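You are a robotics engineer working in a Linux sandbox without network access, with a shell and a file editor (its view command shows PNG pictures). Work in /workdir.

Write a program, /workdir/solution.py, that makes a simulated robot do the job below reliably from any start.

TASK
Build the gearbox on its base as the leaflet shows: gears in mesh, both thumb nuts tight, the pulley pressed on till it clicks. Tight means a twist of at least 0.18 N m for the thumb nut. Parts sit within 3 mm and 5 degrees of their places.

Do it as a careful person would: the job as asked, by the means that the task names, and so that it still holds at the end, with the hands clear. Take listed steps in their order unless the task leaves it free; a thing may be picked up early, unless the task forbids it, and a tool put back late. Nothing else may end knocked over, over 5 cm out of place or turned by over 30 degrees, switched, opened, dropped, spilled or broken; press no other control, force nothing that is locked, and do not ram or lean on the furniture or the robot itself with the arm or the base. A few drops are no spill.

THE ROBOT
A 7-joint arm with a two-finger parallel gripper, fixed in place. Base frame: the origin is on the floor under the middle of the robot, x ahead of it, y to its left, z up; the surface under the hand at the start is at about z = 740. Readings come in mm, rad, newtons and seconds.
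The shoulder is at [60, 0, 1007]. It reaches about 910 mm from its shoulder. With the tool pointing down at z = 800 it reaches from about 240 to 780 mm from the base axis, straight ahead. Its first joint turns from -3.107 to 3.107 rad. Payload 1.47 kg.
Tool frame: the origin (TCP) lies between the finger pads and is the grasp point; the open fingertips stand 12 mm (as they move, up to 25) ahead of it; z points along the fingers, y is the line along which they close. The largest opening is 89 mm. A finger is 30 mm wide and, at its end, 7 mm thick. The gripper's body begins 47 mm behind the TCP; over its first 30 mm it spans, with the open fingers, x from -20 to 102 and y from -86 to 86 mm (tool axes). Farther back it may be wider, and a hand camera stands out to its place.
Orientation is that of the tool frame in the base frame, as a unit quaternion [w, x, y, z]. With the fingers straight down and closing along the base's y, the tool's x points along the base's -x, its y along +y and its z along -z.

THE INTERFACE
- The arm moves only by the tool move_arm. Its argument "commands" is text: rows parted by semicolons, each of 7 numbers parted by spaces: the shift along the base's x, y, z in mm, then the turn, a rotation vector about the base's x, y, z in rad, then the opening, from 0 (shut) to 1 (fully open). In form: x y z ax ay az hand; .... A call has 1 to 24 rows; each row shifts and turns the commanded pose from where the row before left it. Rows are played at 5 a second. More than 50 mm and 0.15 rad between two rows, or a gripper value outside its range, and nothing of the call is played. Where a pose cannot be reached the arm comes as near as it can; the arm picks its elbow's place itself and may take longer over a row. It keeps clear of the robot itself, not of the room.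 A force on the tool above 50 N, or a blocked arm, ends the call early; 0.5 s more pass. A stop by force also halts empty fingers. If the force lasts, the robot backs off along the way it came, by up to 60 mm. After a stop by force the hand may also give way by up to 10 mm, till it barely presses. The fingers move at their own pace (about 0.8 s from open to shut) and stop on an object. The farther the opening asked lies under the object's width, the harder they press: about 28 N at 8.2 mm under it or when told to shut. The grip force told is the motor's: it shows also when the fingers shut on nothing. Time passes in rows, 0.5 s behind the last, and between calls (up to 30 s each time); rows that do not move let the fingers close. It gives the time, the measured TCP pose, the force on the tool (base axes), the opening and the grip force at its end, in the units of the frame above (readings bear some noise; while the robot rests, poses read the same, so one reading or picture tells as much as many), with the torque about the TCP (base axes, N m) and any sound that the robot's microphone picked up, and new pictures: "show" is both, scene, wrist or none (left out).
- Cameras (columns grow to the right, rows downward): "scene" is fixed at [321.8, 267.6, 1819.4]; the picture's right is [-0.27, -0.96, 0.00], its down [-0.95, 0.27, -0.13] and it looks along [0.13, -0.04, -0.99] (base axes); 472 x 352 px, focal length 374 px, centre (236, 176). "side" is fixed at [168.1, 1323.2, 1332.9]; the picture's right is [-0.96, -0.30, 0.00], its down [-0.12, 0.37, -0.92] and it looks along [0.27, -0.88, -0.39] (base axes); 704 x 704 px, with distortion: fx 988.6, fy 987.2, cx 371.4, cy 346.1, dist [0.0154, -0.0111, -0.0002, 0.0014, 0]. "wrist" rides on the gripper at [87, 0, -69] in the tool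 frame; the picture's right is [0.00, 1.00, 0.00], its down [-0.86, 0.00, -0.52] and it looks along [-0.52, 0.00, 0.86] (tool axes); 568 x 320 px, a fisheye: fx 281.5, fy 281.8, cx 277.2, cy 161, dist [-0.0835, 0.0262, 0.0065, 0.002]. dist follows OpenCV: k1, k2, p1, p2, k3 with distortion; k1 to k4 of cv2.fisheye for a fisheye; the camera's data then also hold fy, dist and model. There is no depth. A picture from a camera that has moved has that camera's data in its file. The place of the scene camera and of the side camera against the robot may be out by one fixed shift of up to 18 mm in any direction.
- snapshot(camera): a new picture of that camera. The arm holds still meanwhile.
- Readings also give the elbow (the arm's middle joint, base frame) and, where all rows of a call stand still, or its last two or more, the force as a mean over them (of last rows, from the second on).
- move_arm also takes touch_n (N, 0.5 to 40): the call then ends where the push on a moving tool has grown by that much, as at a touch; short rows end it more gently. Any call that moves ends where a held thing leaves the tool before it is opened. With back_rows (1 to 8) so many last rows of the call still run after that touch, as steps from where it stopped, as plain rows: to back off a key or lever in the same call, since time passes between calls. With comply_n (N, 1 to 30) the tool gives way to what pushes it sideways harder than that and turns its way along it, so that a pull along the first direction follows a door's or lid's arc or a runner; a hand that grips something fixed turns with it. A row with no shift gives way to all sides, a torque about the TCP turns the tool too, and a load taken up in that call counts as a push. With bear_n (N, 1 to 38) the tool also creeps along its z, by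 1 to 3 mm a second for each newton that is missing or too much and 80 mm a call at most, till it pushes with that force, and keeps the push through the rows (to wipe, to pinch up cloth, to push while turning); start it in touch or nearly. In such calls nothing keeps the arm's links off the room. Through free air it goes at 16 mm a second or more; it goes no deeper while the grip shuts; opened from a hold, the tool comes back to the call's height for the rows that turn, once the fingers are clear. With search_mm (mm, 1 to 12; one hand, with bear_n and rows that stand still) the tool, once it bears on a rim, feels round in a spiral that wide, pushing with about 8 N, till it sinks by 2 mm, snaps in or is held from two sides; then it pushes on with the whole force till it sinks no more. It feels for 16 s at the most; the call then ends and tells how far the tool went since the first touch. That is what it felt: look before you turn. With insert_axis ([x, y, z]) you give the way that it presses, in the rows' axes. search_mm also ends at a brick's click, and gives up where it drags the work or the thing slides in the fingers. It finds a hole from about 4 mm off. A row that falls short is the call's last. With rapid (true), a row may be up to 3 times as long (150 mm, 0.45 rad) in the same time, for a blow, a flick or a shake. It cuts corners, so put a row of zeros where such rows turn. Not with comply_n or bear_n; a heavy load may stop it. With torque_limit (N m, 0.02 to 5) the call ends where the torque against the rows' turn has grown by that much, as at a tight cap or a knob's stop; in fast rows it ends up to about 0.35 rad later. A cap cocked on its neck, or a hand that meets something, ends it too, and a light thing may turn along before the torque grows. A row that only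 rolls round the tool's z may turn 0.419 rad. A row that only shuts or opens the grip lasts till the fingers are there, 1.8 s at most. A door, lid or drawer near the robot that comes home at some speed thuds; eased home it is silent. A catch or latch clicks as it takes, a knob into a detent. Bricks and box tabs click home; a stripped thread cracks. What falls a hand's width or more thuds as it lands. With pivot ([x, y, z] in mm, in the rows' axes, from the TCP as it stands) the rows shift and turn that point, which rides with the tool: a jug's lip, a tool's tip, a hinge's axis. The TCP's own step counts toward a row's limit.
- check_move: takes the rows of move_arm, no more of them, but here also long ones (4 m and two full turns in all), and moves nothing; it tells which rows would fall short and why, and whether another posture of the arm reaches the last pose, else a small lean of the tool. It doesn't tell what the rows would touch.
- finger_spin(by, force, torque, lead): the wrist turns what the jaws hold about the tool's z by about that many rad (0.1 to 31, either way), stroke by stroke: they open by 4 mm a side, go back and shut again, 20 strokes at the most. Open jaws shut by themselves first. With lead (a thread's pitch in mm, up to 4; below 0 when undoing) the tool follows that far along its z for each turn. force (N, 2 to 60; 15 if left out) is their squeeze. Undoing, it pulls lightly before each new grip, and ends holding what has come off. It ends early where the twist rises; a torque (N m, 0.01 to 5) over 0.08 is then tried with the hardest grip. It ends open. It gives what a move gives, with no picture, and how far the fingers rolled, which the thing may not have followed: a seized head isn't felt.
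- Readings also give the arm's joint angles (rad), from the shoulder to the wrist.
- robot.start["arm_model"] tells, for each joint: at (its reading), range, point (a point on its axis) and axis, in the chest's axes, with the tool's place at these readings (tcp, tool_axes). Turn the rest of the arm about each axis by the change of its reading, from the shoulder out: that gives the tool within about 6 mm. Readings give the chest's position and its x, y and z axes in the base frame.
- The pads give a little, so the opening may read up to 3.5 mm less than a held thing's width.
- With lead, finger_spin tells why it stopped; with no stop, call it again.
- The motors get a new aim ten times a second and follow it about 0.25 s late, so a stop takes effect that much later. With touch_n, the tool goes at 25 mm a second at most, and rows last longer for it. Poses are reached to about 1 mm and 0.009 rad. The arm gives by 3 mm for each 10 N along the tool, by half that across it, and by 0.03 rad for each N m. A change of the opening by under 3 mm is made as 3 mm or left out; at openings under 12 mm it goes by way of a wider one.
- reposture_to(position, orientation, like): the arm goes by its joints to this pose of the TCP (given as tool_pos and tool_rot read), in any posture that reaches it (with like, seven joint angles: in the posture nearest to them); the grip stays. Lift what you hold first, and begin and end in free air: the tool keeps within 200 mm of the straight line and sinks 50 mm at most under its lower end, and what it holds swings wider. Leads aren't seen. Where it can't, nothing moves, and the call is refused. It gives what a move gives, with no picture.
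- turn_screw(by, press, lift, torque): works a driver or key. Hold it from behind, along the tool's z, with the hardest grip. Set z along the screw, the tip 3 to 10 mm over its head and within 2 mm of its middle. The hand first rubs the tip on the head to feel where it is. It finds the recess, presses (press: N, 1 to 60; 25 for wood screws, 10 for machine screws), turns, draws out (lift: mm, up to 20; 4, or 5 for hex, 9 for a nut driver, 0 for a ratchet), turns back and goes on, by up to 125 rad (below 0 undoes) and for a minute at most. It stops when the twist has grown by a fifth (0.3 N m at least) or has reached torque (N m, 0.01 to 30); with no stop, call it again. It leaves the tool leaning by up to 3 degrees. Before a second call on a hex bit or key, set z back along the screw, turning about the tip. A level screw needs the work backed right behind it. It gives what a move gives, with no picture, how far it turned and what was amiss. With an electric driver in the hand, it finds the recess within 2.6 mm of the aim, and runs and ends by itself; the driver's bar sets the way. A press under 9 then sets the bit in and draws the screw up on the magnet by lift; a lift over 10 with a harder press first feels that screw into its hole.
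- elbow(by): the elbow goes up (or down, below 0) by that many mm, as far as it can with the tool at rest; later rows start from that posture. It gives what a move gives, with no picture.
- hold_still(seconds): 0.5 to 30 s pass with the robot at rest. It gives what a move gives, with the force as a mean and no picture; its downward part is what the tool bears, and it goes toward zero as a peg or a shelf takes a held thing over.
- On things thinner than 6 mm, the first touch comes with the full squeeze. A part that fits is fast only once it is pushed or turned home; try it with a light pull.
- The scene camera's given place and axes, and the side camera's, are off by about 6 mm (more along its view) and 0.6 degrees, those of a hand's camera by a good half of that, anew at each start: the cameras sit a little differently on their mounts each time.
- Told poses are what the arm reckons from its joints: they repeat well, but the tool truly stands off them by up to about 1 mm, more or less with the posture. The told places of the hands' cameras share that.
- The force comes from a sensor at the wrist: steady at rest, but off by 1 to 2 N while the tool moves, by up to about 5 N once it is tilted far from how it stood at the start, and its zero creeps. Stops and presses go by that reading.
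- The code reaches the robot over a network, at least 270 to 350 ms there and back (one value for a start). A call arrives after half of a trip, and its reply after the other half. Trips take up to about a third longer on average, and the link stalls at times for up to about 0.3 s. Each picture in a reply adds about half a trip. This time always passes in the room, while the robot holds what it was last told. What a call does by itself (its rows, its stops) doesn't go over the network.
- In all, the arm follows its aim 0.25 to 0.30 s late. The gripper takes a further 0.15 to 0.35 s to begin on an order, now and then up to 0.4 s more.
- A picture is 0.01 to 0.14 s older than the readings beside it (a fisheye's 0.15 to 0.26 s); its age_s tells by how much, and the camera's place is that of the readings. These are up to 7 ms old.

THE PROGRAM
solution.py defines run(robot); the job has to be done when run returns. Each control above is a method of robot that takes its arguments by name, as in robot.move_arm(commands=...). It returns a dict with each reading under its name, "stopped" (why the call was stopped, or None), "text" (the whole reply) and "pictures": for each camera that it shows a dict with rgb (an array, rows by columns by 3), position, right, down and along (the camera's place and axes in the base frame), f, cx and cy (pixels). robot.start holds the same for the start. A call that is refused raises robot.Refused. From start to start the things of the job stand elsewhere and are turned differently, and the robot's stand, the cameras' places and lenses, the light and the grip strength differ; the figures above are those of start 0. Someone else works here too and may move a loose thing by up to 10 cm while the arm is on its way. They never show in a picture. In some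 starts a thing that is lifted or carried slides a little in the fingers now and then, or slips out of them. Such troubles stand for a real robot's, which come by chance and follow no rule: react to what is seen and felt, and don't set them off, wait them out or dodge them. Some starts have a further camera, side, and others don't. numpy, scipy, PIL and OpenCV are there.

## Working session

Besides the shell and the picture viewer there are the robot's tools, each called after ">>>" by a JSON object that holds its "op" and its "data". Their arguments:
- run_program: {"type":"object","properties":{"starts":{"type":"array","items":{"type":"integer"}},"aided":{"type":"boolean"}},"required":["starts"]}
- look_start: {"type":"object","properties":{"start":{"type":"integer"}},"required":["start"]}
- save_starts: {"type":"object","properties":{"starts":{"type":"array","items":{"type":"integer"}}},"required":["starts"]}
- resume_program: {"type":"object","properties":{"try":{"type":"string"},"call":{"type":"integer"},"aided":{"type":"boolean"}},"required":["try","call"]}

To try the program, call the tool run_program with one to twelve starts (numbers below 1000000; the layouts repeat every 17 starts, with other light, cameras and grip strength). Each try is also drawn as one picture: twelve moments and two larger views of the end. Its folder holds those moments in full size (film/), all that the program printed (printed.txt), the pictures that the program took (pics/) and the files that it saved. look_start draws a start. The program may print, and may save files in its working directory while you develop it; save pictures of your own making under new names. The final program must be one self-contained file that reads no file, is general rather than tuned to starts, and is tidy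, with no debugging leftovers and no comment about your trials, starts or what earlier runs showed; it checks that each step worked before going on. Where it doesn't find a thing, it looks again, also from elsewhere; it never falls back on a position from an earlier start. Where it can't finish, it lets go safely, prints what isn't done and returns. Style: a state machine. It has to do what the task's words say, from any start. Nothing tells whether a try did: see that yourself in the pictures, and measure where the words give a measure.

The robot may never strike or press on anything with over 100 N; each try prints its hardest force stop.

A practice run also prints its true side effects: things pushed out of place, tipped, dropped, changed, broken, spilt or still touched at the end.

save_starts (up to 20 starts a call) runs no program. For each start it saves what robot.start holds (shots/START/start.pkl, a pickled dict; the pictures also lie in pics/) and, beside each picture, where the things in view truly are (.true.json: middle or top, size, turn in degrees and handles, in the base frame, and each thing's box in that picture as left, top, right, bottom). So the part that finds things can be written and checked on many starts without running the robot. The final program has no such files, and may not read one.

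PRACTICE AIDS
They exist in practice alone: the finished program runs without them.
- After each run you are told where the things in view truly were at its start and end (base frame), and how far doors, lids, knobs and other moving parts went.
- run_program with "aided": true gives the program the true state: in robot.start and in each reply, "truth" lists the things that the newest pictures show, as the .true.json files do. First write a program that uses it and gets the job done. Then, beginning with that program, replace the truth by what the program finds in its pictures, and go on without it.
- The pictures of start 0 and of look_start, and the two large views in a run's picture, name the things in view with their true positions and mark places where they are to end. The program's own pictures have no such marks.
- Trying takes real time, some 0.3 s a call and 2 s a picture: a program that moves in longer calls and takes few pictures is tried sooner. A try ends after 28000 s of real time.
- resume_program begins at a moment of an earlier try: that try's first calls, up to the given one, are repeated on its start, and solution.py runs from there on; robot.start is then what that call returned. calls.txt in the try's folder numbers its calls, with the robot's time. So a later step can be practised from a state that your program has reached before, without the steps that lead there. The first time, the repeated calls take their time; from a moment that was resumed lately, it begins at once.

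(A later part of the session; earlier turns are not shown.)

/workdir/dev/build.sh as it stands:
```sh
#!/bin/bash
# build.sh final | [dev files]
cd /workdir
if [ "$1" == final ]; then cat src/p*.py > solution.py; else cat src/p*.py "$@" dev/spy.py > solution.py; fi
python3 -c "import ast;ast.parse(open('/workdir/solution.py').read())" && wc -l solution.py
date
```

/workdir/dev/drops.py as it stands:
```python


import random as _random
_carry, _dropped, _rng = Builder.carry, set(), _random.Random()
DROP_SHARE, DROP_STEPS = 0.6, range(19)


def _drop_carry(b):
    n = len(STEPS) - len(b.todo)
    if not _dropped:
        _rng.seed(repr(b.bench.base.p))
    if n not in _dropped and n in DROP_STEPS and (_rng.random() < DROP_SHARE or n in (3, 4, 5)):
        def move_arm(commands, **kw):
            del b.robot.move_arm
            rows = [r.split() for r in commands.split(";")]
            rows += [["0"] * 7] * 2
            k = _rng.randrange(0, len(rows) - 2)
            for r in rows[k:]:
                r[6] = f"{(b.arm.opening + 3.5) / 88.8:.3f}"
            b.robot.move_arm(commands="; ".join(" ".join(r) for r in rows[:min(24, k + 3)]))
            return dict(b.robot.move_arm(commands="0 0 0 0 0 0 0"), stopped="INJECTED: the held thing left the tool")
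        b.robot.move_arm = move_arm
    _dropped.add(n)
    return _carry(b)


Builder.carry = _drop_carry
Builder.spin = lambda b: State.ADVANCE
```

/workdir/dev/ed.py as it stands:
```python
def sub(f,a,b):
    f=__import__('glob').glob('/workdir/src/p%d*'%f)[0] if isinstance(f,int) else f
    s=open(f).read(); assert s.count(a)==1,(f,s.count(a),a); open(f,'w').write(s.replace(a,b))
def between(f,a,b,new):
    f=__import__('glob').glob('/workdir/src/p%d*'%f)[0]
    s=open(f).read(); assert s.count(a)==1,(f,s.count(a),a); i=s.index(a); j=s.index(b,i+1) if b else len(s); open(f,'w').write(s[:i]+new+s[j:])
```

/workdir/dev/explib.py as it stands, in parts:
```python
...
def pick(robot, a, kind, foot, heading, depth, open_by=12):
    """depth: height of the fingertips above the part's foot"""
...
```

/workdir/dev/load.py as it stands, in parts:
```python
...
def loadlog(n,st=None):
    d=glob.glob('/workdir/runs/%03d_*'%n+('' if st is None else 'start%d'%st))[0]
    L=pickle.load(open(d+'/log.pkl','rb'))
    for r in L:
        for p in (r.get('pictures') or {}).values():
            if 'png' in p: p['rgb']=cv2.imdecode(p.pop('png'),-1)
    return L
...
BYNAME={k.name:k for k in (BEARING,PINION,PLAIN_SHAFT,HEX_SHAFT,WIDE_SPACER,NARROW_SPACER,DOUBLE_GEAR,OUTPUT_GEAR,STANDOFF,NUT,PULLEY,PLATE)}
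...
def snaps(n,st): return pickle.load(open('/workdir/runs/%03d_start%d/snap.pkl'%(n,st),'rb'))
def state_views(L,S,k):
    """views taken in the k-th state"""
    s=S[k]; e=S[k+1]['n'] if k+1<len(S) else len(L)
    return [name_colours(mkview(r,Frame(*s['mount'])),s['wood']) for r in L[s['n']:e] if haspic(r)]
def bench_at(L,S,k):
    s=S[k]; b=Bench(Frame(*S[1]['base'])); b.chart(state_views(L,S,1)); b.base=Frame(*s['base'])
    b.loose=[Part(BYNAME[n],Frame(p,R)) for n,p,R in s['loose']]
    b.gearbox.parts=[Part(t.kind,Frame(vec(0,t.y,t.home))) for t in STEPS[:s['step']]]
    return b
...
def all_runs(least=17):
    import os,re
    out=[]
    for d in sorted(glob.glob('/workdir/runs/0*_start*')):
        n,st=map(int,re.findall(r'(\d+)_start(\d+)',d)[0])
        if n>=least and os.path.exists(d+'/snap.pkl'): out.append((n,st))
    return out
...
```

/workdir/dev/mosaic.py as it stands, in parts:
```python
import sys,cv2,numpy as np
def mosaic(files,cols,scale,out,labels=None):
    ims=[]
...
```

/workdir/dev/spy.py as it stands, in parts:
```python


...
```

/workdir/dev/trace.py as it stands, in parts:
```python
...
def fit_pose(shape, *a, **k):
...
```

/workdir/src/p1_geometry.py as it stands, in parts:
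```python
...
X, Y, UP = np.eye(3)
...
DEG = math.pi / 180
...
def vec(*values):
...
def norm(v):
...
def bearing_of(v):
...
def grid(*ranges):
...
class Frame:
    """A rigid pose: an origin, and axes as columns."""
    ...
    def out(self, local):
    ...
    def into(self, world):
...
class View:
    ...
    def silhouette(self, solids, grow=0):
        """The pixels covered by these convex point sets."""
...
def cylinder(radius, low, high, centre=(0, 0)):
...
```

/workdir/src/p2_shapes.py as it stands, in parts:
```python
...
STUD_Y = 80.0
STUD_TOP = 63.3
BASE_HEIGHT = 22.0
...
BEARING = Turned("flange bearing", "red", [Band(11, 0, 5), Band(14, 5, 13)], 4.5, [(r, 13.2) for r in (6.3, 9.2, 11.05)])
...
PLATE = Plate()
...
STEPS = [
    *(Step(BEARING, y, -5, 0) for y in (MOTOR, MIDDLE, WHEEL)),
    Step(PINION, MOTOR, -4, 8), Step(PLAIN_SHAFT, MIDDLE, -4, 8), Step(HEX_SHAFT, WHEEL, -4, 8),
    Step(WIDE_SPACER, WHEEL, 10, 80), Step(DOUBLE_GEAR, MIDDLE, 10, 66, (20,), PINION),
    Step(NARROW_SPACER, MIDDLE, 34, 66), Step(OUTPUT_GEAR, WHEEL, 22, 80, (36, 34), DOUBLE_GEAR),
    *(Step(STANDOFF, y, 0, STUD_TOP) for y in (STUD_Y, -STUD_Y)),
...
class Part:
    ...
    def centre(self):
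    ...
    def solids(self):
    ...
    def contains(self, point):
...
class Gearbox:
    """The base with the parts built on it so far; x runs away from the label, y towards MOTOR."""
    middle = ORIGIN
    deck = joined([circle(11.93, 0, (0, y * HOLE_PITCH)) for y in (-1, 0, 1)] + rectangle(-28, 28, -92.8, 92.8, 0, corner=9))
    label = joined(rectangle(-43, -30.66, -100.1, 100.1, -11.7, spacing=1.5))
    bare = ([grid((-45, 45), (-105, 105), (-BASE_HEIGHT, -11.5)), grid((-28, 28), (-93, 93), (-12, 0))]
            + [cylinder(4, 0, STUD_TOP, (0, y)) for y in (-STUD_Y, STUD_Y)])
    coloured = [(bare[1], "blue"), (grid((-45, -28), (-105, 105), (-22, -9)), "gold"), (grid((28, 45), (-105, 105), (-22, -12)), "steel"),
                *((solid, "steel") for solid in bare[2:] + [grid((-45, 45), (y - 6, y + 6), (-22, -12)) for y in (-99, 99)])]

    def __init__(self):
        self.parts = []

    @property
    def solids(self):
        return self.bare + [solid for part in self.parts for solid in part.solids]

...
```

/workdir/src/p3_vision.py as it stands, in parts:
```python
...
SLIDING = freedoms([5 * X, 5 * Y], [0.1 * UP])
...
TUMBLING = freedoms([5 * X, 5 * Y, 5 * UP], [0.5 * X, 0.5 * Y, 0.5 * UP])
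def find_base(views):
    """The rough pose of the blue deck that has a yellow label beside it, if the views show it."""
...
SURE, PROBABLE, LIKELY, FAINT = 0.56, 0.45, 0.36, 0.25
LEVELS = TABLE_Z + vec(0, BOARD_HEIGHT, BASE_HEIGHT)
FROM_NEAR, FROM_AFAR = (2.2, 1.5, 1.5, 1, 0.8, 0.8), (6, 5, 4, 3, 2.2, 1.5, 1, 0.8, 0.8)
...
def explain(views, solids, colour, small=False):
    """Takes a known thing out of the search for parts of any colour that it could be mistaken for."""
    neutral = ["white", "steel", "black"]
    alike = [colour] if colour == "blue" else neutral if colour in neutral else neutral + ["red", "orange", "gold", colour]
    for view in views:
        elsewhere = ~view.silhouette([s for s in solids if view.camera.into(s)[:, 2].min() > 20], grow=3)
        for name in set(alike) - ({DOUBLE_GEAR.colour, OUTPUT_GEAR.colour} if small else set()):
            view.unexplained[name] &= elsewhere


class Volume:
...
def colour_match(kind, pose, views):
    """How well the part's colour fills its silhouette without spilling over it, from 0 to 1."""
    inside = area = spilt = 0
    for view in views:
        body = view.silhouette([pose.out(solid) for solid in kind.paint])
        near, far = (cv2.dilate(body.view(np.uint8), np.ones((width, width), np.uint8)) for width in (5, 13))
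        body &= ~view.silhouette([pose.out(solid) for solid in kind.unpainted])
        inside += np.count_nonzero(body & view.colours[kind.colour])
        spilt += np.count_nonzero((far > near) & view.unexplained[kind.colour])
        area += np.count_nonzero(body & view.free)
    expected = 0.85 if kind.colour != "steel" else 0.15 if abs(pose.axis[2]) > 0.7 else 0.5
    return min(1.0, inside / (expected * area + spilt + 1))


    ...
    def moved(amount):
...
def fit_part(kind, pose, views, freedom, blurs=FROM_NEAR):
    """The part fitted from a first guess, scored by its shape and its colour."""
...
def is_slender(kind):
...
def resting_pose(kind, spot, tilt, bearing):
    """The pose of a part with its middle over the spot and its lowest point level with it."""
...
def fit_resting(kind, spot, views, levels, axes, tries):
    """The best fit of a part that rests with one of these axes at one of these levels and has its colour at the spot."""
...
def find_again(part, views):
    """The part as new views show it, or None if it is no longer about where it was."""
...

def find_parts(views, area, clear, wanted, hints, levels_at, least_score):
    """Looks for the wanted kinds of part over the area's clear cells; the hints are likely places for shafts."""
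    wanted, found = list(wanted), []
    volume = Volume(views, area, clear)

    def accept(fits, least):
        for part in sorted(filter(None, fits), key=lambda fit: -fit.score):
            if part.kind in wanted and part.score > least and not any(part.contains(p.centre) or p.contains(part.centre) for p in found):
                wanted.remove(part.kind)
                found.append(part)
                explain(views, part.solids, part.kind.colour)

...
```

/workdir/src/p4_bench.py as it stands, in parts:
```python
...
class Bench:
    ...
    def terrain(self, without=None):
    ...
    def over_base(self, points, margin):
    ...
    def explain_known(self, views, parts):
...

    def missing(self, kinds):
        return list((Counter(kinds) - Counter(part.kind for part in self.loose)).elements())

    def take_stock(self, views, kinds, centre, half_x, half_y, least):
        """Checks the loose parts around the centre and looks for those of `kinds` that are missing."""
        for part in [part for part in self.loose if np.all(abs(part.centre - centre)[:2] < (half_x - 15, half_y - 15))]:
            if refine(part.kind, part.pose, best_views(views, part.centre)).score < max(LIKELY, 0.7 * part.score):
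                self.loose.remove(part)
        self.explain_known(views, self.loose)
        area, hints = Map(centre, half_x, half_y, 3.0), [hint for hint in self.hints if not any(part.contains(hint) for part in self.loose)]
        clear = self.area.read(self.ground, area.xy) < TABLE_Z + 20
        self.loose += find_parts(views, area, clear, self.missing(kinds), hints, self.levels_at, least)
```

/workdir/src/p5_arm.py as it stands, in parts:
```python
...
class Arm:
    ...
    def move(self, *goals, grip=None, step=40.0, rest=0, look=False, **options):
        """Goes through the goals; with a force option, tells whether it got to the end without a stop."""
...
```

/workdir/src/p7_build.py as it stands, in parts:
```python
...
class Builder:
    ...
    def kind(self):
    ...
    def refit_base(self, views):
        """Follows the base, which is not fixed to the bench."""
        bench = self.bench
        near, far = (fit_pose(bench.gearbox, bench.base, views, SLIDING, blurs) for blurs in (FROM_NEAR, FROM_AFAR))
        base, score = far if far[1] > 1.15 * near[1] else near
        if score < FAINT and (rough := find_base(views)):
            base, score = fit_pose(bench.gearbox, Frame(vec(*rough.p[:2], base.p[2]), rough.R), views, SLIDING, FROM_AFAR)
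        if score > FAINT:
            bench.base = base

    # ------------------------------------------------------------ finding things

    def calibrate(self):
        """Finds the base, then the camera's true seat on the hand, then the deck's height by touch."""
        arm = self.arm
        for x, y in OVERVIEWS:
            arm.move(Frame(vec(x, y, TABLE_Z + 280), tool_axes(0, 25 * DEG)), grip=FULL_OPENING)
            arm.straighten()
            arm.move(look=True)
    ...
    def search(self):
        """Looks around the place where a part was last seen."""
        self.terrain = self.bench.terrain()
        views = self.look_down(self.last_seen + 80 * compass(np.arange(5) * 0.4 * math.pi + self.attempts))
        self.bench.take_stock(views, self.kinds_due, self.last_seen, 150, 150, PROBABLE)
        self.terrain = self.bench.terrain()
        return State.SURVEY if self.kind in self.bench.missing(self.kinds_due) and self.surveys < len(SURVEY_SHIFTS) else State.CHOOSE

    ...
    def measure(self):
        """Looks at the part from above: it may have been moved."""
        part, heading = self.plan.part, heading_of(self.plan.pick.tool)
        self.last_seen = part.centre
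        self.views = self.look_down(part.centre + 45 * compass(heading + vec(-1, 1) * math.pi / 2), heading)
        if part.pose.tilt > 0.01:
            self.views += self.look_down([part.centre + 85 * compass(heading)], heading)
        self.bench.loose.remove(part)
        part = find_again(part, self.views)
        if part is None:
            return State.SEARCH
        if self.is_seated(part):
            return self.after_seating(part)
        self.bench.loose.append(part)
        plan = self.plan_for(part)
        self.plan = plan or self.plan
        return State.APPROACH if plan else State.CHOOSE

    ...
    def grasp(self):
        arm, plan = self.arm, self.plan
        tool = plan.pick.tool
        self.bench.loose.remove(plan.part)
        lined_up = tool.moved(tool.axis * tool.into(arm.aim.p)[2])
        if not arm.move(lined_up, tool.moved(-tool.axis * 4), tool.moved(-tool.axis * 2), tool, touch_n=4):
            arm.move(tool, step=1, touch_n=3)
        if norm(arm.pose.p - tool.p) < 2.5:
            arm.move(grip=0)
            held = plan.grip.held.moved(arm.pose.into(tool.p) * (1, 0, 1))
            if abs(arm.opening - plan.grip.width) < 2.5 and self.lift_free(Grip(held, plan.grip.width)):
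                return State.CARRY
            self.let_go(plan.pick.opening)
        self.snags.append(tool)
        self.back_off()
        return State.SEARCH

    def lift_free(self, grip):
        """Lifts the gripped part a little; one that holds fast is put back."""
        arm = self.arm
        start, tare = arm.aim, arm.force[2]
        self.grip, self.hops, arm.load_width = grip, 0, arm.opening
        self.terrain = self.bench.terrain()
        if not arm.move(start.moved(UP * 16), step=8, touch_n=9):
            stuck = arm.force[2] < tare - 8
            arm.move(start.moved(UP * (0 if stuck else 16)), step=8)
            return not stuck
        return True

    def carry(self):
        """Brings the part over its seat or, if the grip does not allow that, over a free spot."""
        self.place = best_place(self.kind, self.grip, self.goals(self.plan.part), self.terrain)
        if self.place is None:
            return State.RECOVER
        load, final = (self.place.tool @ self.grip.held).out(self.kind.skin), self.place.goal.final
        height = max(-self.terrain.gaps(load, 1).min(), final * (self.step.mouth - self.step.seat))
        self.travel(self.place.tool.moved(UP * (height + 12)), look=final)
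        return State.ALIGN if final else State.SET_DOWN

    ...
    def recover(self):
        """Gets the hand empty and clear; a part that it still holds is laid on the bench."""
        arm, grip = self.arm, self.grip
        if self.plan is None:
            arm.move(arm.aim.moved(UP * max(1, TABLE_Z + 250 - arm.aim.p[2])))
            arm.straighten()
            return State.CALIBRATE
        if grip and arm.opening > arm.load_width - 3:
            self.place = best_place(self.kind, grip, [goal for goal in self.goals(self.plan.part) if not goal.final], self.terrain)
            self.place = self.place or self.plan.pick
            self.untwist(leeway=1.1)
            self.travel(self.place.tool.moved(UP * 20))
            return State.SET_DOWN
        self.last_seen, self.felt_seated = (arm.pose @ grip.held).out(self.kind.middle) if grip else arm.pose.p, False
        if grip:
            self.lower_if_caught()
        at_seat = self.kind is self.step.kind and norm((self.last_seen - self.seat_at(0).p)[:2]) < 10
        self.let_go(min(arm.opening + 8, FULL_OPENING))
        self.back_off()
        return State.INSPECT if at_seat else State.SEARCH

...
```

```bash
cd /workdir/dev && cat > t1.py <<'EOF'
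from load import *
for st in (186,181):
    S=snaps(28,st);last=None
    for s in S:
        if s['base'] and (last is None or norm(s['base'][0]-last)>1): last=s['base'][0];print(st,s['n'],s['name'],last,Frame(*s['base']).yaw/DEG)
    L=pickle.load(open('/workdir/runs/028_start%d/log.pkl'%st,'rb'));last=None
    for i,r in enumerate(L):
        T=[t['centre'] for t in r.get('truth') or [] if t['name']=='flange bearing' and t['centre'][2]>762]
        if len(T)==3 and (last is None or abs(np.array(sorted(T,key=lambda c:c[1]))-last).max()>1.5): last=np.array(sorted(T,key=lambda c:c[1]));print('  true',i,r['tag'],last.ravel())
    for i,r in enumerate(L):
        if norm(vec(*r['contact_force']))>8: print('  F',i,r['tag'],r['contact_force'],r['stopped'])
EOF
python3 t1.py; python3 tr.py 28 186 4 4 hop,insert | sed -n '8,45p' | cut -c1-220
```

```text
186 15 survey [484.82 -29.8  762.25] 0.20099835454773143
186 225 insert [485.08 -30.82 762.25] 0.5533609096392901
186 436 insert [484.8  -29.64 762.25] 0.679787639289041
  true 67 2 grasp [485. -30. 764. 485.   8. 764. 499. 228. 773.]
  true 68 2 carry [485. -68. 781. 485. -30. 764. 485.   8. 764.]
  true 69 2 insert [485. -68. 766. 485. -30. 764. 485.   8. 764.]
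  true 70 2 insert [485. -68. 764. 485. -30. 764. 485.   8. 764.]
  true 189 4 grasp [485. -70. 775. 485. -31. 772. 485.   7. 769.]
  true 190 4 carry [486. -94. 769. 485. -58. 764. 485. -19. 764.]
  true 494 4 insert [487. -92. 769. 485. -58. 764. 485. -19. 764.]
  F 189 4 grasp [-0.6, 4.0, -10.1] None
181 15 survey [584.79  20.09 761.85] 0.0622936994917203
181 128 measure [590.55  26.46 761.85] -2.6408086805593105
181 154 measure [590.7   28.3  761.85] -2.6425727405149857
181 181 measure [590.94  33.51 761.85] -2.6313030618574875
  true 62 2 grasp [585.  20. 764. 585.  59. 764. 564. 402. 763.]
  true 63 2 carry [585. -18. 780. 585.  20. 764. 585.  59. 764.]
  true 64 2 insert [585. -18. 766. 585.  20. 764. 585.  59. 764.]
  true 65 2 insert [585. -18. 764. 585.  20. 764. 585.  59. 764.]
  true 113 4 grasp [585. -20. 769. 585.  19. 773. 585.  57. 777.]
  true 114 4 carry [589.  -5. 764. 591.  33. 764. 593.  72. 764.]
  F 112 4 grasp [-0.1, 3.1, -8.3] stopped in row 2: the force on the tool changed by as much as was asked; the commanded pose now lies on the row's line, as far along as the tool got
  F 113 4 grasp [0.8, -2.6, -14.0] None
 428 #125 4 search ->CHOOSE missing [] wide spac:0.65T90 plain sha:0.46 cpu9
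 446 #130 4 choose ->MEASUR plain shaft [ -0.9 -41.7 23.8] T0 s0.46 J3 -0.0
 459 #132 4 measure ->APPROA plain shaft [ -3.6 -38.6 23.6] T14 s0.65 c1.1 w8 sl10 h-5 t5 o18.0 True cpu4
 464 #134 4 approach ->GRASP shift [-0. 0. 0.1] 0.49/T13/z752.2 0.15/T0/z751.0
 474 #135 4 grasp ->SEARCH opening 88.4 F[-0.4 0.1 0. ]
 484 #140 4 search ->CHOOSE missing [] wide spac:0.65T90 plain sha:0.46T27 cpu6
 499 #145 4 choose ->MEASUR plain shaft [ 4.6 -46.3 23. ] T27 s0.46 J3 -0.8
 517 #149 4 measure ->APPROA plain shaft [ 4.3 -38.4 22.6] T15 s0.55 c0.9 w8 sl0 h38 t15 o18.0 True cpu3
 529 #153 4 approach ->GRASP shift [ 0.1 -0.2 -0.1] 0.48/T15/z751.9 0.13/T0/z751.0
 539 #154 4 grasp ->SEARCH opening 88.4 F[ 0.1 0.4 -0.1]
 550 #159 4 search ->CHOOSE missing [] wide spac:0.65T90 plain sha:0.46T14 cpu10
 563 #164 4 choose ->MEASUR plain shaft [ -1.3 -34.4 24.6] T14 s0.46 J3 -0.2
 577 #166 4 measure ->APPROA plain shaft [ -4.6 -38.5 26.9] T14 s0.56 c1.5 w8 sl10 h-43 t9 o18.0 True cpu3
 586 #169 4 approach ->GRASP shift [0.1 0.2 0.9] 0.51/T14/z756.0 0.13/T0/z751.0
 596 #170 4 grasp ->SEARCH opening 88.7 F[-0.7 -0.2 -0.1]
 606 #175 4 search ->CHOOSE missing [] wide spac:0.65T90 plain sha:0.54 cpu15
 621 #180 4 choose ->MEASUR plain shaft [ 0.2 -80.4 29.5] T0 s0.54 J3 0.4
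 641 #182 4 measure ->APPROA plain shaft [ -0.2 -80.5 28.8] T1 s0.54 c7.2 w8 sl10 h88 t10 o14.0 True |true [ -8.3 -2. -23. ] T100 cpu5
 651 #185 4 approach ->GRASP shift [-0.2 -0.1 -0.4] 0.52/T1/z755.6 0.39/T0/z751.0
 660 #186 4 grasp ->CARRY opening 7.6 F[ -0.6 4. -10.1]
 667 #190 4 carry EXC Dropped() stopped in row 5: the held thing left the tool; the commanded pose is now the measured one [-0.1 0.4 0. ] 0.0
 669 #191 4 recover ->SEARCH last [ 1.7 -64.7 114.4]
 675 #195 4 search ->CHOOSE missing [] wide spac:0.65T90 plain sha:0.49 cpu5
 689 #200 4 choose ->MEASUR plain shaft [-3.7 10.1 12.8] T0 s0.49 J3 0.1
 699 #202 4 measure ->APPROA plain shaft [-5.2 9.9 23.8] T0 s0.58 c0.5 w8 sl0 h90 t0 o18.0 True
 704 #204 4 approach ->GRASP shift [ 0.4 -0.2 0. ] 0.51/T1/z748.4 0.50/T0/z751.0
 708 #205 4 grasp ->SEARCH opening 88.7 F[ 0.1 -0.1 -0.2]
 716 #209 4 search ->CHOOSE missing [] wide spac:0.65T90 plain sha:0.68T93 cpu5
 729 #214 4 choose ->MEASUR plain shaft [ -15. -128.6 5.6] T93 s0.68 J3 0.1
 740 #216 4 measure ->APPROA plain shaft [ -15.7 -128. 5.6] T93 s0.72 c9.3 w8 sl45 h98 t48 o14.0 True |true [0. 0.4 2.2] T88 cpu6
 748 #219 4 approach ->GRASP shift [ 0.2 0. -0. ] 0.73/T87/z767.3 0.68/T93/z769.7
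 759 #220 4 grasp ->CARRY opening 7.9 F[-1. -0.1 -0.4]
 766 #223 4 carry ->ALIGN
 774 #225 4 align ->INSERT dheld [0. 0. 0.] dbase [ 0.4 -0.5 0. ]/0.25 turn 0.0 [-0. -0.3 0.9]0/0.35 [-0. -0.2 1.1]0/0.35 |true [-0.5 -2.4 -1.1] T5
   ... 30 insert/hop/mesh
 860 #268 4 recover ->SET_DO last [ -15.4 -128.2 5.6]
 868 #270 4 set_down ->CHOOSE
 878 #274 4 choose ->MEASUR plain shaft [ -16. -127.5 5.6] T93 s0.36 J3 0.2
```

```bash
cd /workdir/dev && sed -n '/^class View/,/^def freedoms/p' ../src/p1_geometry.py; cat > t1.py <<'EOF'
from load import *
import re
F=[]
for n,st in all_runs(19):
    L=pickle.load(open('/workdir/runs/%03d_start%d/log.pkl'%(n,st),'rb'))
    for i,r in enumerate(L[:-1]):
        if r['tag'].endswith('approach'): tare=r['contact_force'][2]
        if r['tag'].endswith('grasp') and L[i+1]['tag'].endswith('carry'): F.append((round(r['contact_force'][2]-tare,1),n,st,i,r['tag'],bool(L[i-1]['stopped'])))
F.sort();print(len(F),F[:12],[f for f in F if f[5]][:20])
sc={}
for f in glob.glob('/workdir/runs/02[4-8]_start*/trace.txt'):
    for l in open(f):
        m=re.search(r' (\d+) align .*dbase \[[^\]]*\]/([0-9.]+)',l)
        if m: sc.setdefault(int(m[1]),[]).append(float(m[2]))
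for k in sorted(sc): print(k,np.percentile(sc[k],[0,10,50,90]))
EOF
python3 t1.py
```

```text
class View:
    """A wrist picture with its fisheye model, its pose and the pixels that the fingers leave free."""

    def __init__(self, picture, tool, opening, mount):
        self.image = np.asarray(picture["rgb"], np.float32)
        self.smooth = cv2.GaussianBlur(self.image, (0, 0), 0.6)
        self.focal = vec(picture["f"], picture["fy"])
        self.centre = vec(picture["cx"], picture["cy"])
        self.dist = np.asarray(picture["dist"], float)
        self.tool, self.camera = tool, tool @ mount
        self.colours, self.unexplained = {}, {}
        self.size = self.image.shape[:2]
        fingers = [tool.out(corners(box) * (1, side, 1)) for box in finger_boxes(opening) for side in (-1, 1)]
        lens = self.camera.out(circle(170, 100, spacing=20)[0])
        self.free = self.silhouette([lens]) & ~self.silhouette(fingers, grow=2)

    def project(self, points):
        q = self.camera.into(points)
        off_axis = np.hypot(q[..., 0], q[..., 1]) + 1e-9
        angle = np.arctan2(off_axis, q[..., 2])
        return q[..., :2] * (angle * self._stretch(angle) / off_axis)[..., None] * self.focal + self.centre

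    def _stretch(self, angle):
        k, s = self.dist, np.minimum(angle, 1.4) ** 2
        return 1 + s * (k[0] + s * (k[1] + s * (k[2] + s * k[3])))

    def _rays(self, pixels):
        xy = (np.asarray(pixels, float) - self.centre) / self.focal
        radius = angle = norm(xy) + 1e-9
        for _ in range(5):
            angle = radius / self._stretch(angle)
        return np.concatenate([xy * (np.sin(angle) / radius)[..., None], np.cos(angle)[..., None]], -1)

    def on_level(self, pixels, z):
        ray = self._rays(pixels) @ self.camera.R.T
        return self.camera.p + ray * ((z - self.camera.p[2]) / np.minimum(ray[..., 2], -0.05))[..., None]

    def silhouette(self, solids, grow=0):
        """The pixels covered by these convex point sets."""
        mask = np.zeros(self.size, np.uint8)
        for solid in solids:
            hull = cv2.convexHull(np.round(self.project(solid) * 16).astype(np.int32))
            cv2.fillConvexPoly(mask, hull, 1, shift=4)
        return (cv2.dilate(mask, np.ones((2 * grow + 1,) * 2, np.uint8)) if grow else mask) > 0

    def hide(self, solids, grow):
        self.free = self.free & ~self.silhouette(solids, grow)

    def lookup(self, mask, pixels):
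        """The mask's values at these pixels; zero beyond the picture."""
        column, row = np.moveaxis(np.round(pixels).astype(int), -1, 0)
        inside = (row >= 2) & (row < self.size[0] - 2) & (column >= 2) & (column < self.size[1] - 2)
        return mask[row * inside, column * inside] * inside

    def sees(self, points):
        return self.lookup(self.free, self.project(points))

    def sample(self, pixels):
        """Colours at a two-dimensional array of pixels."""
        return cv2.remap(self.smooth, pixels.astype(np.float32), None, cv2.INTER_CUBIC, borderMode=cv2.BORDER_REPLICATE)

    @cached_property
    def edges(self):
        """For each of twelve directions, how near (0 to 255) each pixel is to an edge that runs that way."""
        dx, dy = (cv2.Sobel(self.smooth, -1, *order) / 4 for order in ((1, 0), (0, 1)))
        xx, yy, xy = np.sum(dx * dx, -1), np.sum(dy * dy, -1), np.sum(dx * dy, -1)
        power, normal = np.hypot(xx - yy, 2 * xy), np.arctan2(2 * xy, xx - yy) / 2
        rows, columns = np.indices(self.size, np.float32)
        beside = [cv2.remap(power, columns + side * np.cos(normal), rows + side * np.sin(normal), cv2.INTER_LINEAR) for side in (-1, 1)]
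        clear = (power >= np.maximum(*beside)) * power / (power + (4 + 0.04 * norm(self.smooth)) ** 2)
        layers = [clear * np.exp(-(wrap(normal - (k + 6) * 15 * DEG, math.pi) / (20 * DEG)) ** 2) for k in range(12)]
        return np.array([255 * cv2.GaussianBlur(cv2.dilate(layer, disc(1)), (0, 0), 0.8) * self.free for layer in layers], np.uint8)


# ---------------------------------------------------------------- fitting outlines to pictures

def match_edges(view, points, tangents, blur):
    """Looks across each model edge for a picture edge within about `blur` pixels.

    Gives for each point its sensitivity (pixels across the edge per mm of motion), the pixels it is
    off by and a weight from 0 to 1 for how clear the edge is.
    """
    across = unit(np.cross(points - view.camera.p, tangents))
    pixels, ahead, aside = view.project(np.stack([points, points + 0.1 * tangents, points + 0.1 * across]))
    along = unit(ahead - pixels)
    normal = along[:, ::-1] * (1, -1)
    sensitivity = across * (10 * np.sum((aside - pixels) * normal, 1))[:, None]
    steps = np.arange(-math.ceil(5 * blur) - 3, math.ceil(5 * blur) + 4) / 2
    line = pixels[:, None] + steps[:, None] * normal[:, None]
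    left, right = (view.sample(line + side * along[:, None]) for side in (-0.5, 0.5))
    profile = (left + right) / 2
    strength = norm(profile[:, 2:] - profile[:, :-2])
    strength = np.maximum(strength - 0.7 * norm(left - right)[:, 1:-1], 0)
    before, peak, after = strength[:, :-2], strength[:, 1:-1], strength[:, 2:]
    place = steps[2:-2] + 0.25 * (after - before) / np.maximum(2 * peak - before - after, 1e-3)
    floor = 3 + 0.04 * norm(profile[:, 2:-2])
    clear = ((peak >= before) & (peak > after)) * peak ** 2 / (peak ** 2 + floor ** 2)
    vote = clear * np.exp(-0.5 * np.minimum((place / blur) ** 2, 50))
    best = np.arange(len(points)), np.argmax(vote * np.sqrt(peak), 1)
    return sensitivity, np.where(vote[best] > 0, place[best], 0), vote[best]


def visible_outline(shape, pose, view):
    points, tangents = shape.outline(pose.into(view.camera.p))
    points, tangents = pose.out(points), tangents @ pose.R.T
    seen = view.sees(points)
    return points[seen], tangents[seen]


def sweep(shape, pose, views, shifts):
    """Tries all these small level shifts; gives the best pose and the share of its outline that lies on edges."""
    votes, count = np.zeros(len(shifts)), 5
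    for view in views:
        points, tangents = visible_outline(shape, pose, view)
        pixels, ahead, *nudged = view.project(np.stack([points, points + 0.1 * tangents, points + X, points + Y]))
        direction = np.round(np.arctan2(*(ahead - pixels).T[::-1]) / (15 * DEG)).astype(int) % 12
        column, row = (np.clip(np.c_[(nudged - pixels)[..., i].T, pixels[:, i] + 0.5] @ np.c_[shifts[:, :2], np.ones(len(shifts))].T,
                               0, view.size[1 - i] - 1).astype(np.int32) for i in (0, 1))
        votes += view.edges[direction[:, None], row, column].sum(0)
        count += len(points)
    return pose.moved(shifts[votes.argmax()]), votes.max() / 255 / count


def fit_pose(shape, pose, views, freedom, blurs=(3, 2.2, 1.5, 1, 0.8, 0.8)):
    """Moves the pose till the shape's outline lies on the pictures' edges.

    The columns of `freedom` are the allowed motions (shift, turn), each as large as it is likely to
    be. Gives the pose and the share of the outline that found an edge.
    """
    amount, score = np.zeros(freedom.shape[1]), 0.0
    for blur in blurs:
        rows, offsets, weights = [], [], []
        pivot = pose.out(shape.middle)
        for view in views:
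            points, tangents = visible_outline(shape, pose, view)
            if len(points):
                sensitivity, offset, weight = match_edges(view, points, tangents, blur)
                rows.append(np.hstack([sensitivity, np.cross(points - pivot, sensitivity)]) @ freedom)
                offsets.append(offset)
                weights.append(weight)
        if not rows:
            return pose, 0.0
        rows, offsets, weights = np.vstack(rows), np.hstack(offsets), np.hstack(weights)
        step = np.linalg.solve(rows.T * weights @ rows + np.eye(len(amount)), rows.T @ (weights * offsets) - amount)
        amount += step
        pose = pose.moved(*np.split(freedom @ step, 2), pivot)
        score = weights.sum() / (len(weights) + 5)
    return pose, score


def freedoms(shifts=(), turns=()):
702 [(-12.0, 28, 181, 113, '4 grasp', True), (-9.9, 28, 186, 189, '4 grasp', True), (-1.9, 24, 107, 194, '12 grasp', False), (-1.9, 26, 165, 247, '12 grasp', False), (-1.7, 25, 106, 180, '12 grasp', False), (-1.7, 25, 151, 190, '12 grasp', False), (-1.7, 26, 170, 191, '12 grasp', False), (-1.6, 19, 6, 320, '12 grasp', False), (-1.6, 19, 12, 310, '12 grasp', False), (-1.6, 26, 161, 225, '12 grasp', False), (-1.5, 19, 2, 375, '12 grasp', False), (-1.5, 19, 2, 391, '12 grasp', False)] [(-12.0, 28, 181, 113, '4 grasp', True), (-9.9, 28, 186, 189, '4 grasp', True), (-0.6, 19, 2, 481, '17 grasp', True)]
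0 [0.7  0.71 0.75 0.79]
1 [0.78 0.79 0.82 0.83]
2 [0.74 0.81 0.83 0.85]
3 [0.49 0.6  0.81 0.85]
4 [0.25 0.38 0.81 0.86]
5 [0.55 0.69 0.81 0.85]
6 [0.7  0.75 0.78 0.83]
7 [0.75 0.78 0.88 0.9 ]
8 [0.74 0.78 0.81 0.85]
9 [0.74 0.78 0.81 0.87]
10 [0.77 0.78 0.81 0.84]
11 [0.64 0.72 0.79 0.82]
12 [0.   0.   0.   0.21]
13 [0.69 0.7  0.76 0.82]
14 [0.64 0.67 0.71 0.78]
15 [0.54 0.76 0.84 0.87]
16 [0.65 0.67 0.73 0.77]
17 [0.49 0.66 0.76 0.83]
18 [0.71 0.74 0.83 0.87]
```

```bash
cd /workdir/dev && export OMP_NUM_THREADS=1 OPENBLAS_NUM_THREADS=1; cat > e.py <<'EOF'
from ed import *
sub(1,'''    def hide(self, solids, grow):
        self.free = self.free & ~self.silhouette(solids, grow)
''','''    def beside(self, solids, grow):
        """The pixels that show none of these solids."""
        return ~self.silhouette([solid for solid in solids if self.camera.into(solid)[:, 2].min() > 20], grow)

    def hide(self, solids, grow):
        self.free = self.free & self.beside(solids, grow)
''')
sub(3,'''~view.silhouette([s for s in solids if view.camera.into(s)[:, 2].min() > 20], grow=3)''','view.beside(solids, grow=3)')
sub(3,'''        body &= ~view.silhouette([pose.out(solid) for solid in kind.unpainted])
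''','''        body &= view.free & ~view.silhouette([pose.out(solid) for solid in kind.unpainted])
''')
sub(3,'area += np.count_nonzero(body & view.free)','area += np.count_nonzero(body)')
sub(2,'''    bare = ([grid((-45, 45), (-105, 105), (-BASE_HEIGHT, -11.5)), grid((-28, 28), (-93, 93), (-12, 0))]
            + [cylinder(4, 0, STUD_TOP, (0, y)) for y in (-STUD_Y, STUD_Y)])
''','''    studs = [cylinder(4, 0, STUD_TOP, (0, y)) for y in (-STUD_Y, STUD_Y)]
    bare = [grid((-45, 45), (-105, 105), (-BASE_HEIGHT, -11.5)), grid((-28, 28), (-93, 93), (-12, 0)), *studs]
''')
sub(2,'for solid in bare[2:] + [','for solid in studs + [')
sub(4,'''    def missing(self, kinds):
''','''    def hide_lookalikes(self, views, kinds):
        """Blanks out the known things that could pass for a shaft or a standoff, if one of these is looked for."""
        if any(map(is_slender, kinds)):
            known = [solid for part in self.built + self.loose if part.kind is BEARING or is_slender(part.kind) for solid in part.solids]
            for view in views:
                view.hide(known + [self.base.out(stud) for stud in self.gearbox.studs], grow=2)

    def missing(self, kinds):
''')
sub(4,'''        self.explain_known(views, self.loose)
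''','''        self.explain_known(views, self.loose)
        self.hide_lookalikes(views, self.missing(kinds))
''')
sub(4,'find_parts(views, area, clear, self.missing(kinds), hints, self.levels_at, least)','find_parts(views, area, clear, self.missing(kinds), self.built + self.loose, hints, self.levels_at, least)')
sub(3,'def find_parts(views, area, clear, wanted, hints, levels_at, least_score):','def find_parts(views, area, clear, wanted, known, hints, levels_at, least_score):')
sub(3,'''            if part.kind in wanted and part.score > least and not any(part.contains(p.centre) or p.contains(part.centre) for p in found):
''','''            rivals = found + [p for p in known if p.kind.colour == part.kind.colour and p.kind.is_shaft == part.kind.is_shaft]
            if part.kind in wanted and part.score > least and not any(part.contains(p.centre) or p.contains(part.centre) for p in rivals):
''')
sub(7,'''        self.bench.loose.remove(part)
        part = find_again(part, self.views)
''','''        self.bench.loose.remove(part)
        self.bench.hide_lookalikes(self.views, [part.kind])
        part = find_again(part, self.views)
''')
between(7,'        base, score = far if far[1] > 1.15','    # ------------------------------------------------------------ finding things','''        if max(near[1], far[1]) < SURE and (rough := find_base(views)):
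            anew = fit_pose(bench.gearbox, Frame(vec(*rough.p[:2], bench.base.p[2]), rough.R), views, SLIDING, FROM_AFAR)
            far = anew if anew[1] > far[1] else far
        base, score = far if far[1] > 1.15 * near[1] else near
        if score > LIKELY:
            bench.base = base

''')
sub(7,'''        tool = plan.pick.tool
''','''        tool, self.tare = plan.pick.tool, arm.force
''')
between(7,'        start, tare = arm.aim, arm.force[2]','    def carry','''        start, raised = arm.aim, arm.aim.moved(UP * 16)
        self.grip, self.hops, arm.load_width = grip, 0, arm.opening
        self.terrain = self.bench.terrain()
        for pull in (7, 9):
            arrived = arm.move(raised, step=8, touch_n=pull)
            if arm.force[2] < self.tare[2] - 5.5:
                arm.move(start, step=4)
                return False
            if arrived:
                break
        return True

''')
EOF
python3 e.py; cat > t1.py <<'EOF'
from load import *
for n,st in all_runs(27):
    L=loadlog(n,st);S=snaps(n,st);seen=[]
    for k,s in enumerate(S[:-1]):
        if s['name']=='measure' and S[k+1]['name']=='approach':
            kn,p,R=S[k+1]['part'];kind=BYNAME[kn];P=Part(kind,Frame(p,R))
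            if not kind.is_shaft or P.pose.tilt<1 or sum(norm(P.centre-c)<10 for c in seen)>0: continue
            seen.append(P.centre)
            V=state_views(L,S,k);T=[t for r in L[s['n']:S[k+1]['n']] for t in r.get('truth') or [] if t['name']==kn]
            if not T: continue
            f=fit_part(kind,P.pose,V,TUMBLING);f=fit_part(kind,f.pose,V,TUMBLING)
            flat=resting_pose(kind,f.centre*(1,1,0),kind.lying_tilt,bearing_of(f.pose.axis));g=LEVELS+flat.out(kind.middle)[2]-f.centre[2]
            q=fit_part(kind,flat.moved(UP*LEVELS[abs(g).argmin()]),V,SLIDING)
            print(st,s['n'],kn[:5],f"true T{T[-1]['tilt']} z{T[-1]['centre'][2]} free T{f.pose.tilt/DEG:.1f} z{f.centre[2]:.1f} s{f.score:.2f} flat T{q.pose.tilt/DEG:.1f} z{q.centre[2]:.1f} ratio {q.score/f.score:.2f}")
EOF
python3 t1.py
```

```text
177 130 pinio true T101 z751.0 free T99.9 z750.0 s0.78 flat T100.6 z750.8 ratio 0.99
177 161 plain true T96 z756.0 free T97.3 z754.9 s0.85 flat T93.1 z756.8 ratio 0.92
177 175 plain true T93 z746.0 free T94.4 z745.1 s0.95 flat T93.1 z745.8 ratio 0.99
177 189 plain true T93 z746.0 free T93.5 z744.0 s0.90 flat T93.1 z745.8 ratio 0.96
185 90 pinio true T113 z758.0 free T111.4 z758.3 s0.74 flat T100.6 z761.8 ratio 0.69
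185 104 pinio true T100 z751.0 free T98.3 z750.8 s0.66 flat T100.6 z750.8 ratio 1.03
186 134 plain true T80 z751.0 free T78.8 z751.2 s0.88 flat T93.1 z745.8 ratio 0.51
186 170 hex s true T98 z750.0 free T98.2 z751.0 s0.55 flat T93.7 z746.6 ratio 0.85
186 187 hex s true T94 z747.0 free T94.1 z746.9 s0.61 flat T93.7 z746.6 ratio 0.97
174 135 hex s true T94 z747.0 free T95.2 z746.2 s0.58 flat T93.7 z746.6 ratio 0.99
174 150 hex s true T94 z747.0 free T94.4 z747.0 s0.60 flat T93.7 z746.6 ratio 1.00
177 151 plain true T93 z746.0 free T93.6 z744.9 s0.92 flat T93.1 z745.8 ratio 0.98
177 165 plain true T93 z746.0 free T94.6 z745.2 s0.93 flat T93.1 z745.8 ratio 0.99
178 149 hex s true T94 z747.0 free T93.4 z746.9 s0.63 flat T93.7 z746.6 ratio 1.00
178 164 hex s true T94 z747.0 free T94.3 z747.3 s0.58 flat T93.7 z746.6 ratio 1.00
179 147 hex s true T94 z747.0 free T94.7 z747.0 s0.71 flat T93.7 z746.6 ratio 0.99
181 69 pinio true T85 z767.0 free T86.7 z765.2 s0.54 flat T100.6 z761.8 ratio 0.84
181 105 plain true T67 z757.0 free T179.3 z790.5 s0.53 flat T86.9 z767.8 ratio 0.04
181 167 plain true T93 z746.0 free T93.5 z745.8 s0.95 flat T93.1 z745.8 ratio 1.00
181 181 plain true T93 z746.0 free T95.0 z746.3 s0.90 flat T93.1 z745.8 ratio 0.99
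181 216 hex s true T94 z747.0 free T94.1 z747.3 s0.47 flat T93.7 z746.6 ratio 1.00
182 88 pinio true T101 z762.0 free T99.4 z761.4 s0.67 flat T100.6 z761.8 ratio 0.98
182 153 hex s true T112 z759.0 free T111.9 z759.4 s0.60 flat T93.7 z757.6 ratio 0.55
182 167 hex s true T94 z747.0 free T94.7 z746.6 s0.66 flat T93.7 z746.6 ratio 0.99
185 131 hex s true T94 z747.0 free T95.1 z747.6 s0.74 flat T93.7 z746.6 ratio 0.98
185 145 hex s true T94 z747.0 free T94.1 z747.5 s0.72 flat T93.7 z746.6 ratio 0.99
186 96 pinio true T81 z758.0 free T83.2 z756.0 s0.61 flat T100.6 z750.8 ratio 0.76
186 216 plain true T88 z770.0 free T88.2 z769.3 s0.71 flat T93.1 z767.8 ratio 0.93
186 519 plain true T104 z777.0 free T106.7 z778.1 s0.72 flat T93.1 z767.8 ratio 0.27
```

```bash
cd /workdir/dev && export OMP_NUM_THREADS=1 OPENBLAS_NUM_THREADS=1; cat > e.py <<'EOF'
from ed import *
between(3,'    if free.pose.tilt > 1 and (len(kind.bands) == 1','def fit_resting(','''    lying = free.pose.tilt > 1 and (len(kind.bands) == 1 or kind.is_shaft)
    if lying:
        flat = resting_pose(kind, free.centre * (1, 1, 0), kind.lying_tilt, bearing_of(free.pose.axis))
    else:
        flat = Frame(free.pose.out(UP * kind.height) * (1, 1, 0))
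    gaps = abs(LEVELS + flat.out(kind.middle)[2] - free.centre[2])
    misfit = max(abs(free.pose.tilt - flat.tilt) / (20 * DEG), gaps.min() / 5)
    if kind is PLATE or misfit > 1:
        return free
    square = fit_part(kind, flat.moved(UP * LEVELS[gaps.argmin()]), views, SLIDING)
    enough = (0.95 if lying and kind.is_shaft else 0.74 + 0.14 * misfit) * free.score
    return Part(kind, square.pose, max(square.score, free.score)) if square.score > enough else free


''')
EOF
python3 e.py; cat det1.py
```

```text
from load import *
from multiprocessing import Pool
KINDS=[s.kind for s in STEPS]
def job(a):
    n,st=a
    cv2.setNumThreads(1)
    if n<15:
        b,V=survey(st);w=wood_colour(V)
        for v in V: name_colours(v,w)
    else:
        b,V=first_survey(n,st)
    t=time.time();o=[]
    B=Bench(b);B.chart(V);t1=time.time()
    B.take_stock(V,KINDS,b.p,330,560,LIKELY);T=truth(st);t2=time.time()
    for p in B.loose:
        m=sorted([x for x in T if x['name']==p.kind.name],key=lambda x:norm(p.centre-x['centre']))
        e=norm(p.centre-m[0]['centre']) if m else 0; tl=round(p.pose.tilt/DEG)
        if p.score<.5 or e>2.5 or tl>3: o.append(p.kind.name[:9]+' %.2f'%p.score+(f' ERR{e:.0f}' if e>2.5 else '')+(f" T{tl}/{m[0]['tilt'] if m else '?'}" if tl>3 or m and m[0]['tilt']>3 else ''))
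    miss=B.missing(KINDS);N=len(B.loose)
    if 'ghost' in sys.argv:
        B.take_stock(V,KINDS+list(dict.fromkeys(KINDS)),b.p,330,560,.28)
        o.append('GHOSTS '+' '.join(f"{p.kind.name}:{p.score:.2f}T{p.pose.tilt/DEG:.0f}@{np.round(p.centre-b.p)}" for p in B.loose[N:]))
    return f'{n}/{st} t={t1-t:.0f}+{t2-t1:.0f} MISSING {[k.name for k in miss]} '+', '.join(o)
if __name__=='__main__':
    A=[tuple(map(int,a.split('/'))) for a in sys.argv[1:] if '/' in a]
    A=A or all_runs(int(sys.argv[1]))
    for r in Pool(2).imap(job,A): print(r,flush=True)
```

```bash
cd /workdir/dev && export OMP_NUM_THREADS=1 OPENBLAS_NUM_THREADS=1; cat > det2.py <<'EOF'
# replay SEARCH states against the truth: det2.py least_run | run/start ...
from load import *
from multiprocessing import Pool
import copy
def job(a):
    n,st=a;cv2.setNumThreads(1);S=snaps(n,st)
    ks=[k for k,s in enumerate(S[:-1]) if s['name']=='search']
    if not ks: return ''
    L=loadlog(n,st);B=bench_at(L,S,ks[0]);o=''
    for k in ks[:12]:
        s=S[k];V=state_views(L,S,k)
        if len(V)<5: continue
        B.base=Frame(*s['base']);B.loose=[Part(BYNAME[n],Frame(p,R),0.6) for n,p,R in s['loose']];old=list(B.loose)
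        B.gearbox.parts=[Part(t.kind,Frame(vec(0,t.y,t.home))) for t in STEPS[:s['step']]]
        due=[t.kind for t in STEPS[s['step']:]];c=np.mean([v.camera.p for v in V],0)
        B.take_stock(V,due,c,150,150,PROBABLE)
        T=[t for r in L[s['n']:S[k+1]['n']] for t in r.get('truth') or []];w=[]
        for p in B.loose:
            if p in old: continue
            m=sorted([x for x in T if x['name']==p.kind.name],key=lambda x:norm(p.centre-x['centre']))
            e=norm(p.centre-m[0]['centre']) if m else 0
            w.append(f'{p.kind.name[:6]}:{p.score:.2f}'+(f" ERR{e:.0f} @{np.round(p.centre-B.base.p)} T{p.pose.tilt/DEG:.0f} true{np.round(m[0]['centre']-B.base.p)}T{m[0]['tilt']}" if e>4 else ''))
        for kind in B.missing(due):
            m=[x for x in T if x['name']==kind.name and not any(norm(p.centre-x['centre'])<5 for p in B.loose+B.built)]
            w.append(f'MISS {kind.name[:6]}'+(f" {np.round(m[0]['centre']-B.base.p)}T{m[0]['tilt']}" if m else ''))
        o+=f" #{s['n']} "+','.join(w)
    return f'{n}/{st}'+o+'\n'
if __name__=='__main__':
    A=[tuple(map(int,a.split('/'))) for a in sys.argv[1:] if '/' in a] or all_runs(int(sys.argv[1]))
    for r in Pool(2).imap(job,A): print(r,end='',flush=True)
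EOF
time python3 det2.py 20
```

```text
20/11 #58 flange:0.79 #87 flange:0.65 #119 pinion:0.61 #167 hex sh:0.78 #309 bearin:0.89 #342 flange:0.78
20/13 #45 flange:0.61 #102 pulley:0.63,MISS pinion [ 55. 132. -12.]T101 #147 pinion:0.49 #243 hex sh:0.52 #272 wide s:0.53 #305 MISS double [ 5. 17. 31.]T69
20/14 #60 flange:0.75 #141 hex sh:0.63 #290 flange:0.72
20/9 #71 flange:0.59 #89 flange:0.69 #120 pinion:0.76 #150 plain :0.53 #199 hex sh:0.75 #271 narrow:0.54 #325 narrow:0.63
24/130 #63 flange:0.69
25/106 #197 flange:0.62
25/111 #149 output:0.89
25/115 #40 flange:0.81
25/125 #53 
25/133 #62 flange:0.85
26/160 #77 pinion:0.54 #95 pinion:0.55
26/161 #58 flange:0.68 #230 bearin:0.76
26/165 #80 flange:0.72,pinion:0.63
26/169 #260 flange:0.77 #338 thumb :0.69
27/174 #53 flange:0.57 #87 flange:0.61 #146 plain :0.45
27/177 #92 flange:0.78 #123 pinion:0.73 #154 plain :0.87 #244 plain :0.90
27/185 #83 pinion:0.58
27/186 #127 plain :0.74 #163 hex sh:0.78
28/174 #98 plain :0.61 #128 hex sh:0.62
28/177 #41 flange:0.75 #127 plain :0.58 #191 hex sh:0.67
28/178 #79 pinion:0.63 #109 plain :0.62 #142 hex sh:0.65
28/179 #79 pinion:0.75 #109 plain :0.70 #140 hex sh:0.68
28/181 #98 plain :0.47 ERR5 @[ 14. 109.  -2.] T62 true[ 16. 113.  -5.]T67 #119 plain :0.57 ERR169 @[  8. -22.  13.] T0 true[ -3. 144. -16.]T93 #137 plain :0.56 ERR216 @[ -5. -75.  26.] T3 true[ -9. 138. -16.]T93 #147 plain :0.66 #209 hex sh:0.59
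28/182 #81 pinion:0.63 #113 plain :0.66 #146 hex sh:0.72
28/185 #124 hex sh:0.77
28/186 #89 pinion:0.58 #125 plain :0.74 #140 plain :0.77 #159 plain :0.76 #175 plain :0.75 #195 plain :0.66 ERR147 @[-8. 18. 15.] T16 true[ -16. -129.    8.]T88 #209 plain :0.68
real	4m58.682s
user	9m9.225s
sys	0m3.571s
```

```bash
cd /workdir/dev && export OMP_NUM_THREADS=1 OPENBLAS_NUM_THREADS=1; cat > e.py <<'EOF'
from ed import *
sub(7,'''        self.bench.take_stock(views, self.kinds_due, self.last_seen, 150, 150, PROBABLE)
''','''        if self.bench.over_base(self.last_seen, 40):
            self.refit_base(views)
        self.bench.take_stock(views, self.kinds_due, self.last_seen, 150, 150, PROBABLE)
''')
sub('drops.py'," or n in (3, 4, 5)"," or len(DROP_STEPS) < 5")
EOF
python3 e.py; time python3 det1.py 24/107 24/130 24/141 24/155 25/115 25/125 25/152 26/169 26/170 28/174 28/181 28/186 17/4 17/5 17/0 19/2 | cut -c1-200; cd ..; cp -r src bak/src_g; dev/build.sh dev/trace.py dev/drops.py
```

```text
24/107 t=3+36 MISSING [] thumb nut 0.55 T49/?, thumb nut 0.53 T54/?, long stan 0.82 T90/90
24/130 t=3+33 MISSING [] output ge 0.84 T13/13, flange be 0.48, thumb nut 0.63 T47/?, pinion sh 0.60 T87/85
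24/141 t=3+29 MISSING [] thumb nut 0.56 T49/?, thumb nut 0.54 T52/?, long stan 0.83 T90/90
24/155 t=3+33 MISSING [] pulley 0.60 T37/?, hex shaft 0.49, long stan 0.49
25/115 t=3+16 MISSING [] 
25/125 t=2+13 MISSING [] 
25/152 t=2+19 MISSING [] wide spac 0.62 T90/90
26/169 t=2+15 MISSING [] wide spac 0.69 T90/90
26/170 t=2+16 MISSING [] double ge 0.96 T21/21, long stan 0.84 T90/90
28/174 t=2+24 MISSING [] long stan 0.86 T90/90
28/181 t=2+27 MISSING [] output ge 0.86 T13/13, flange be 0.48, thumb nut 0.63 T47/?, pinion sh 0.54 T85/85
28/186 t=2+16 MISSING [] wide spac 0.65 T90/90
17/4 t=2+43 MISSING [] flange be 0.50, thumb nut 0.48, hex shaft 0.47, long stan 0.80 T90/90, long stan 0.49
17/5 t=2+19 MISSING [] thumb nut 0.75 T52/?, thumb nut 0.73 T49/?, long stan 0.80 T90/90
17/0 t=2+34 MISSING [] thumb nut 0.45, double ge 0.77 T20/21, hex shaft 0.46, long stan 0.81 T90/90
19/2 t=3+23 MISSING [] pulley 0.65 T36/?
2210 solution.py
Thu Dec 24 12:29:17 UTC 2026
real	3m48.565s
user	7m16.924s
sys	0m2.168s
```

```bash
cd /workdir/dev && cat > e.py <<'EOF'
from ed import *
sub(7,'''            self.place = self.place or self.plan.pick
''','''            self.place = self.place or self.plan.pick
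            self.snags.append(self.plan.pick.tool)
''')
EOF
python3 e.py; cd ..; dev/build.sh dev/trace.py dev/drops.py
```

```text
2211 solution.py
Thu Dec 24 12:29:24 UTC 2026
```

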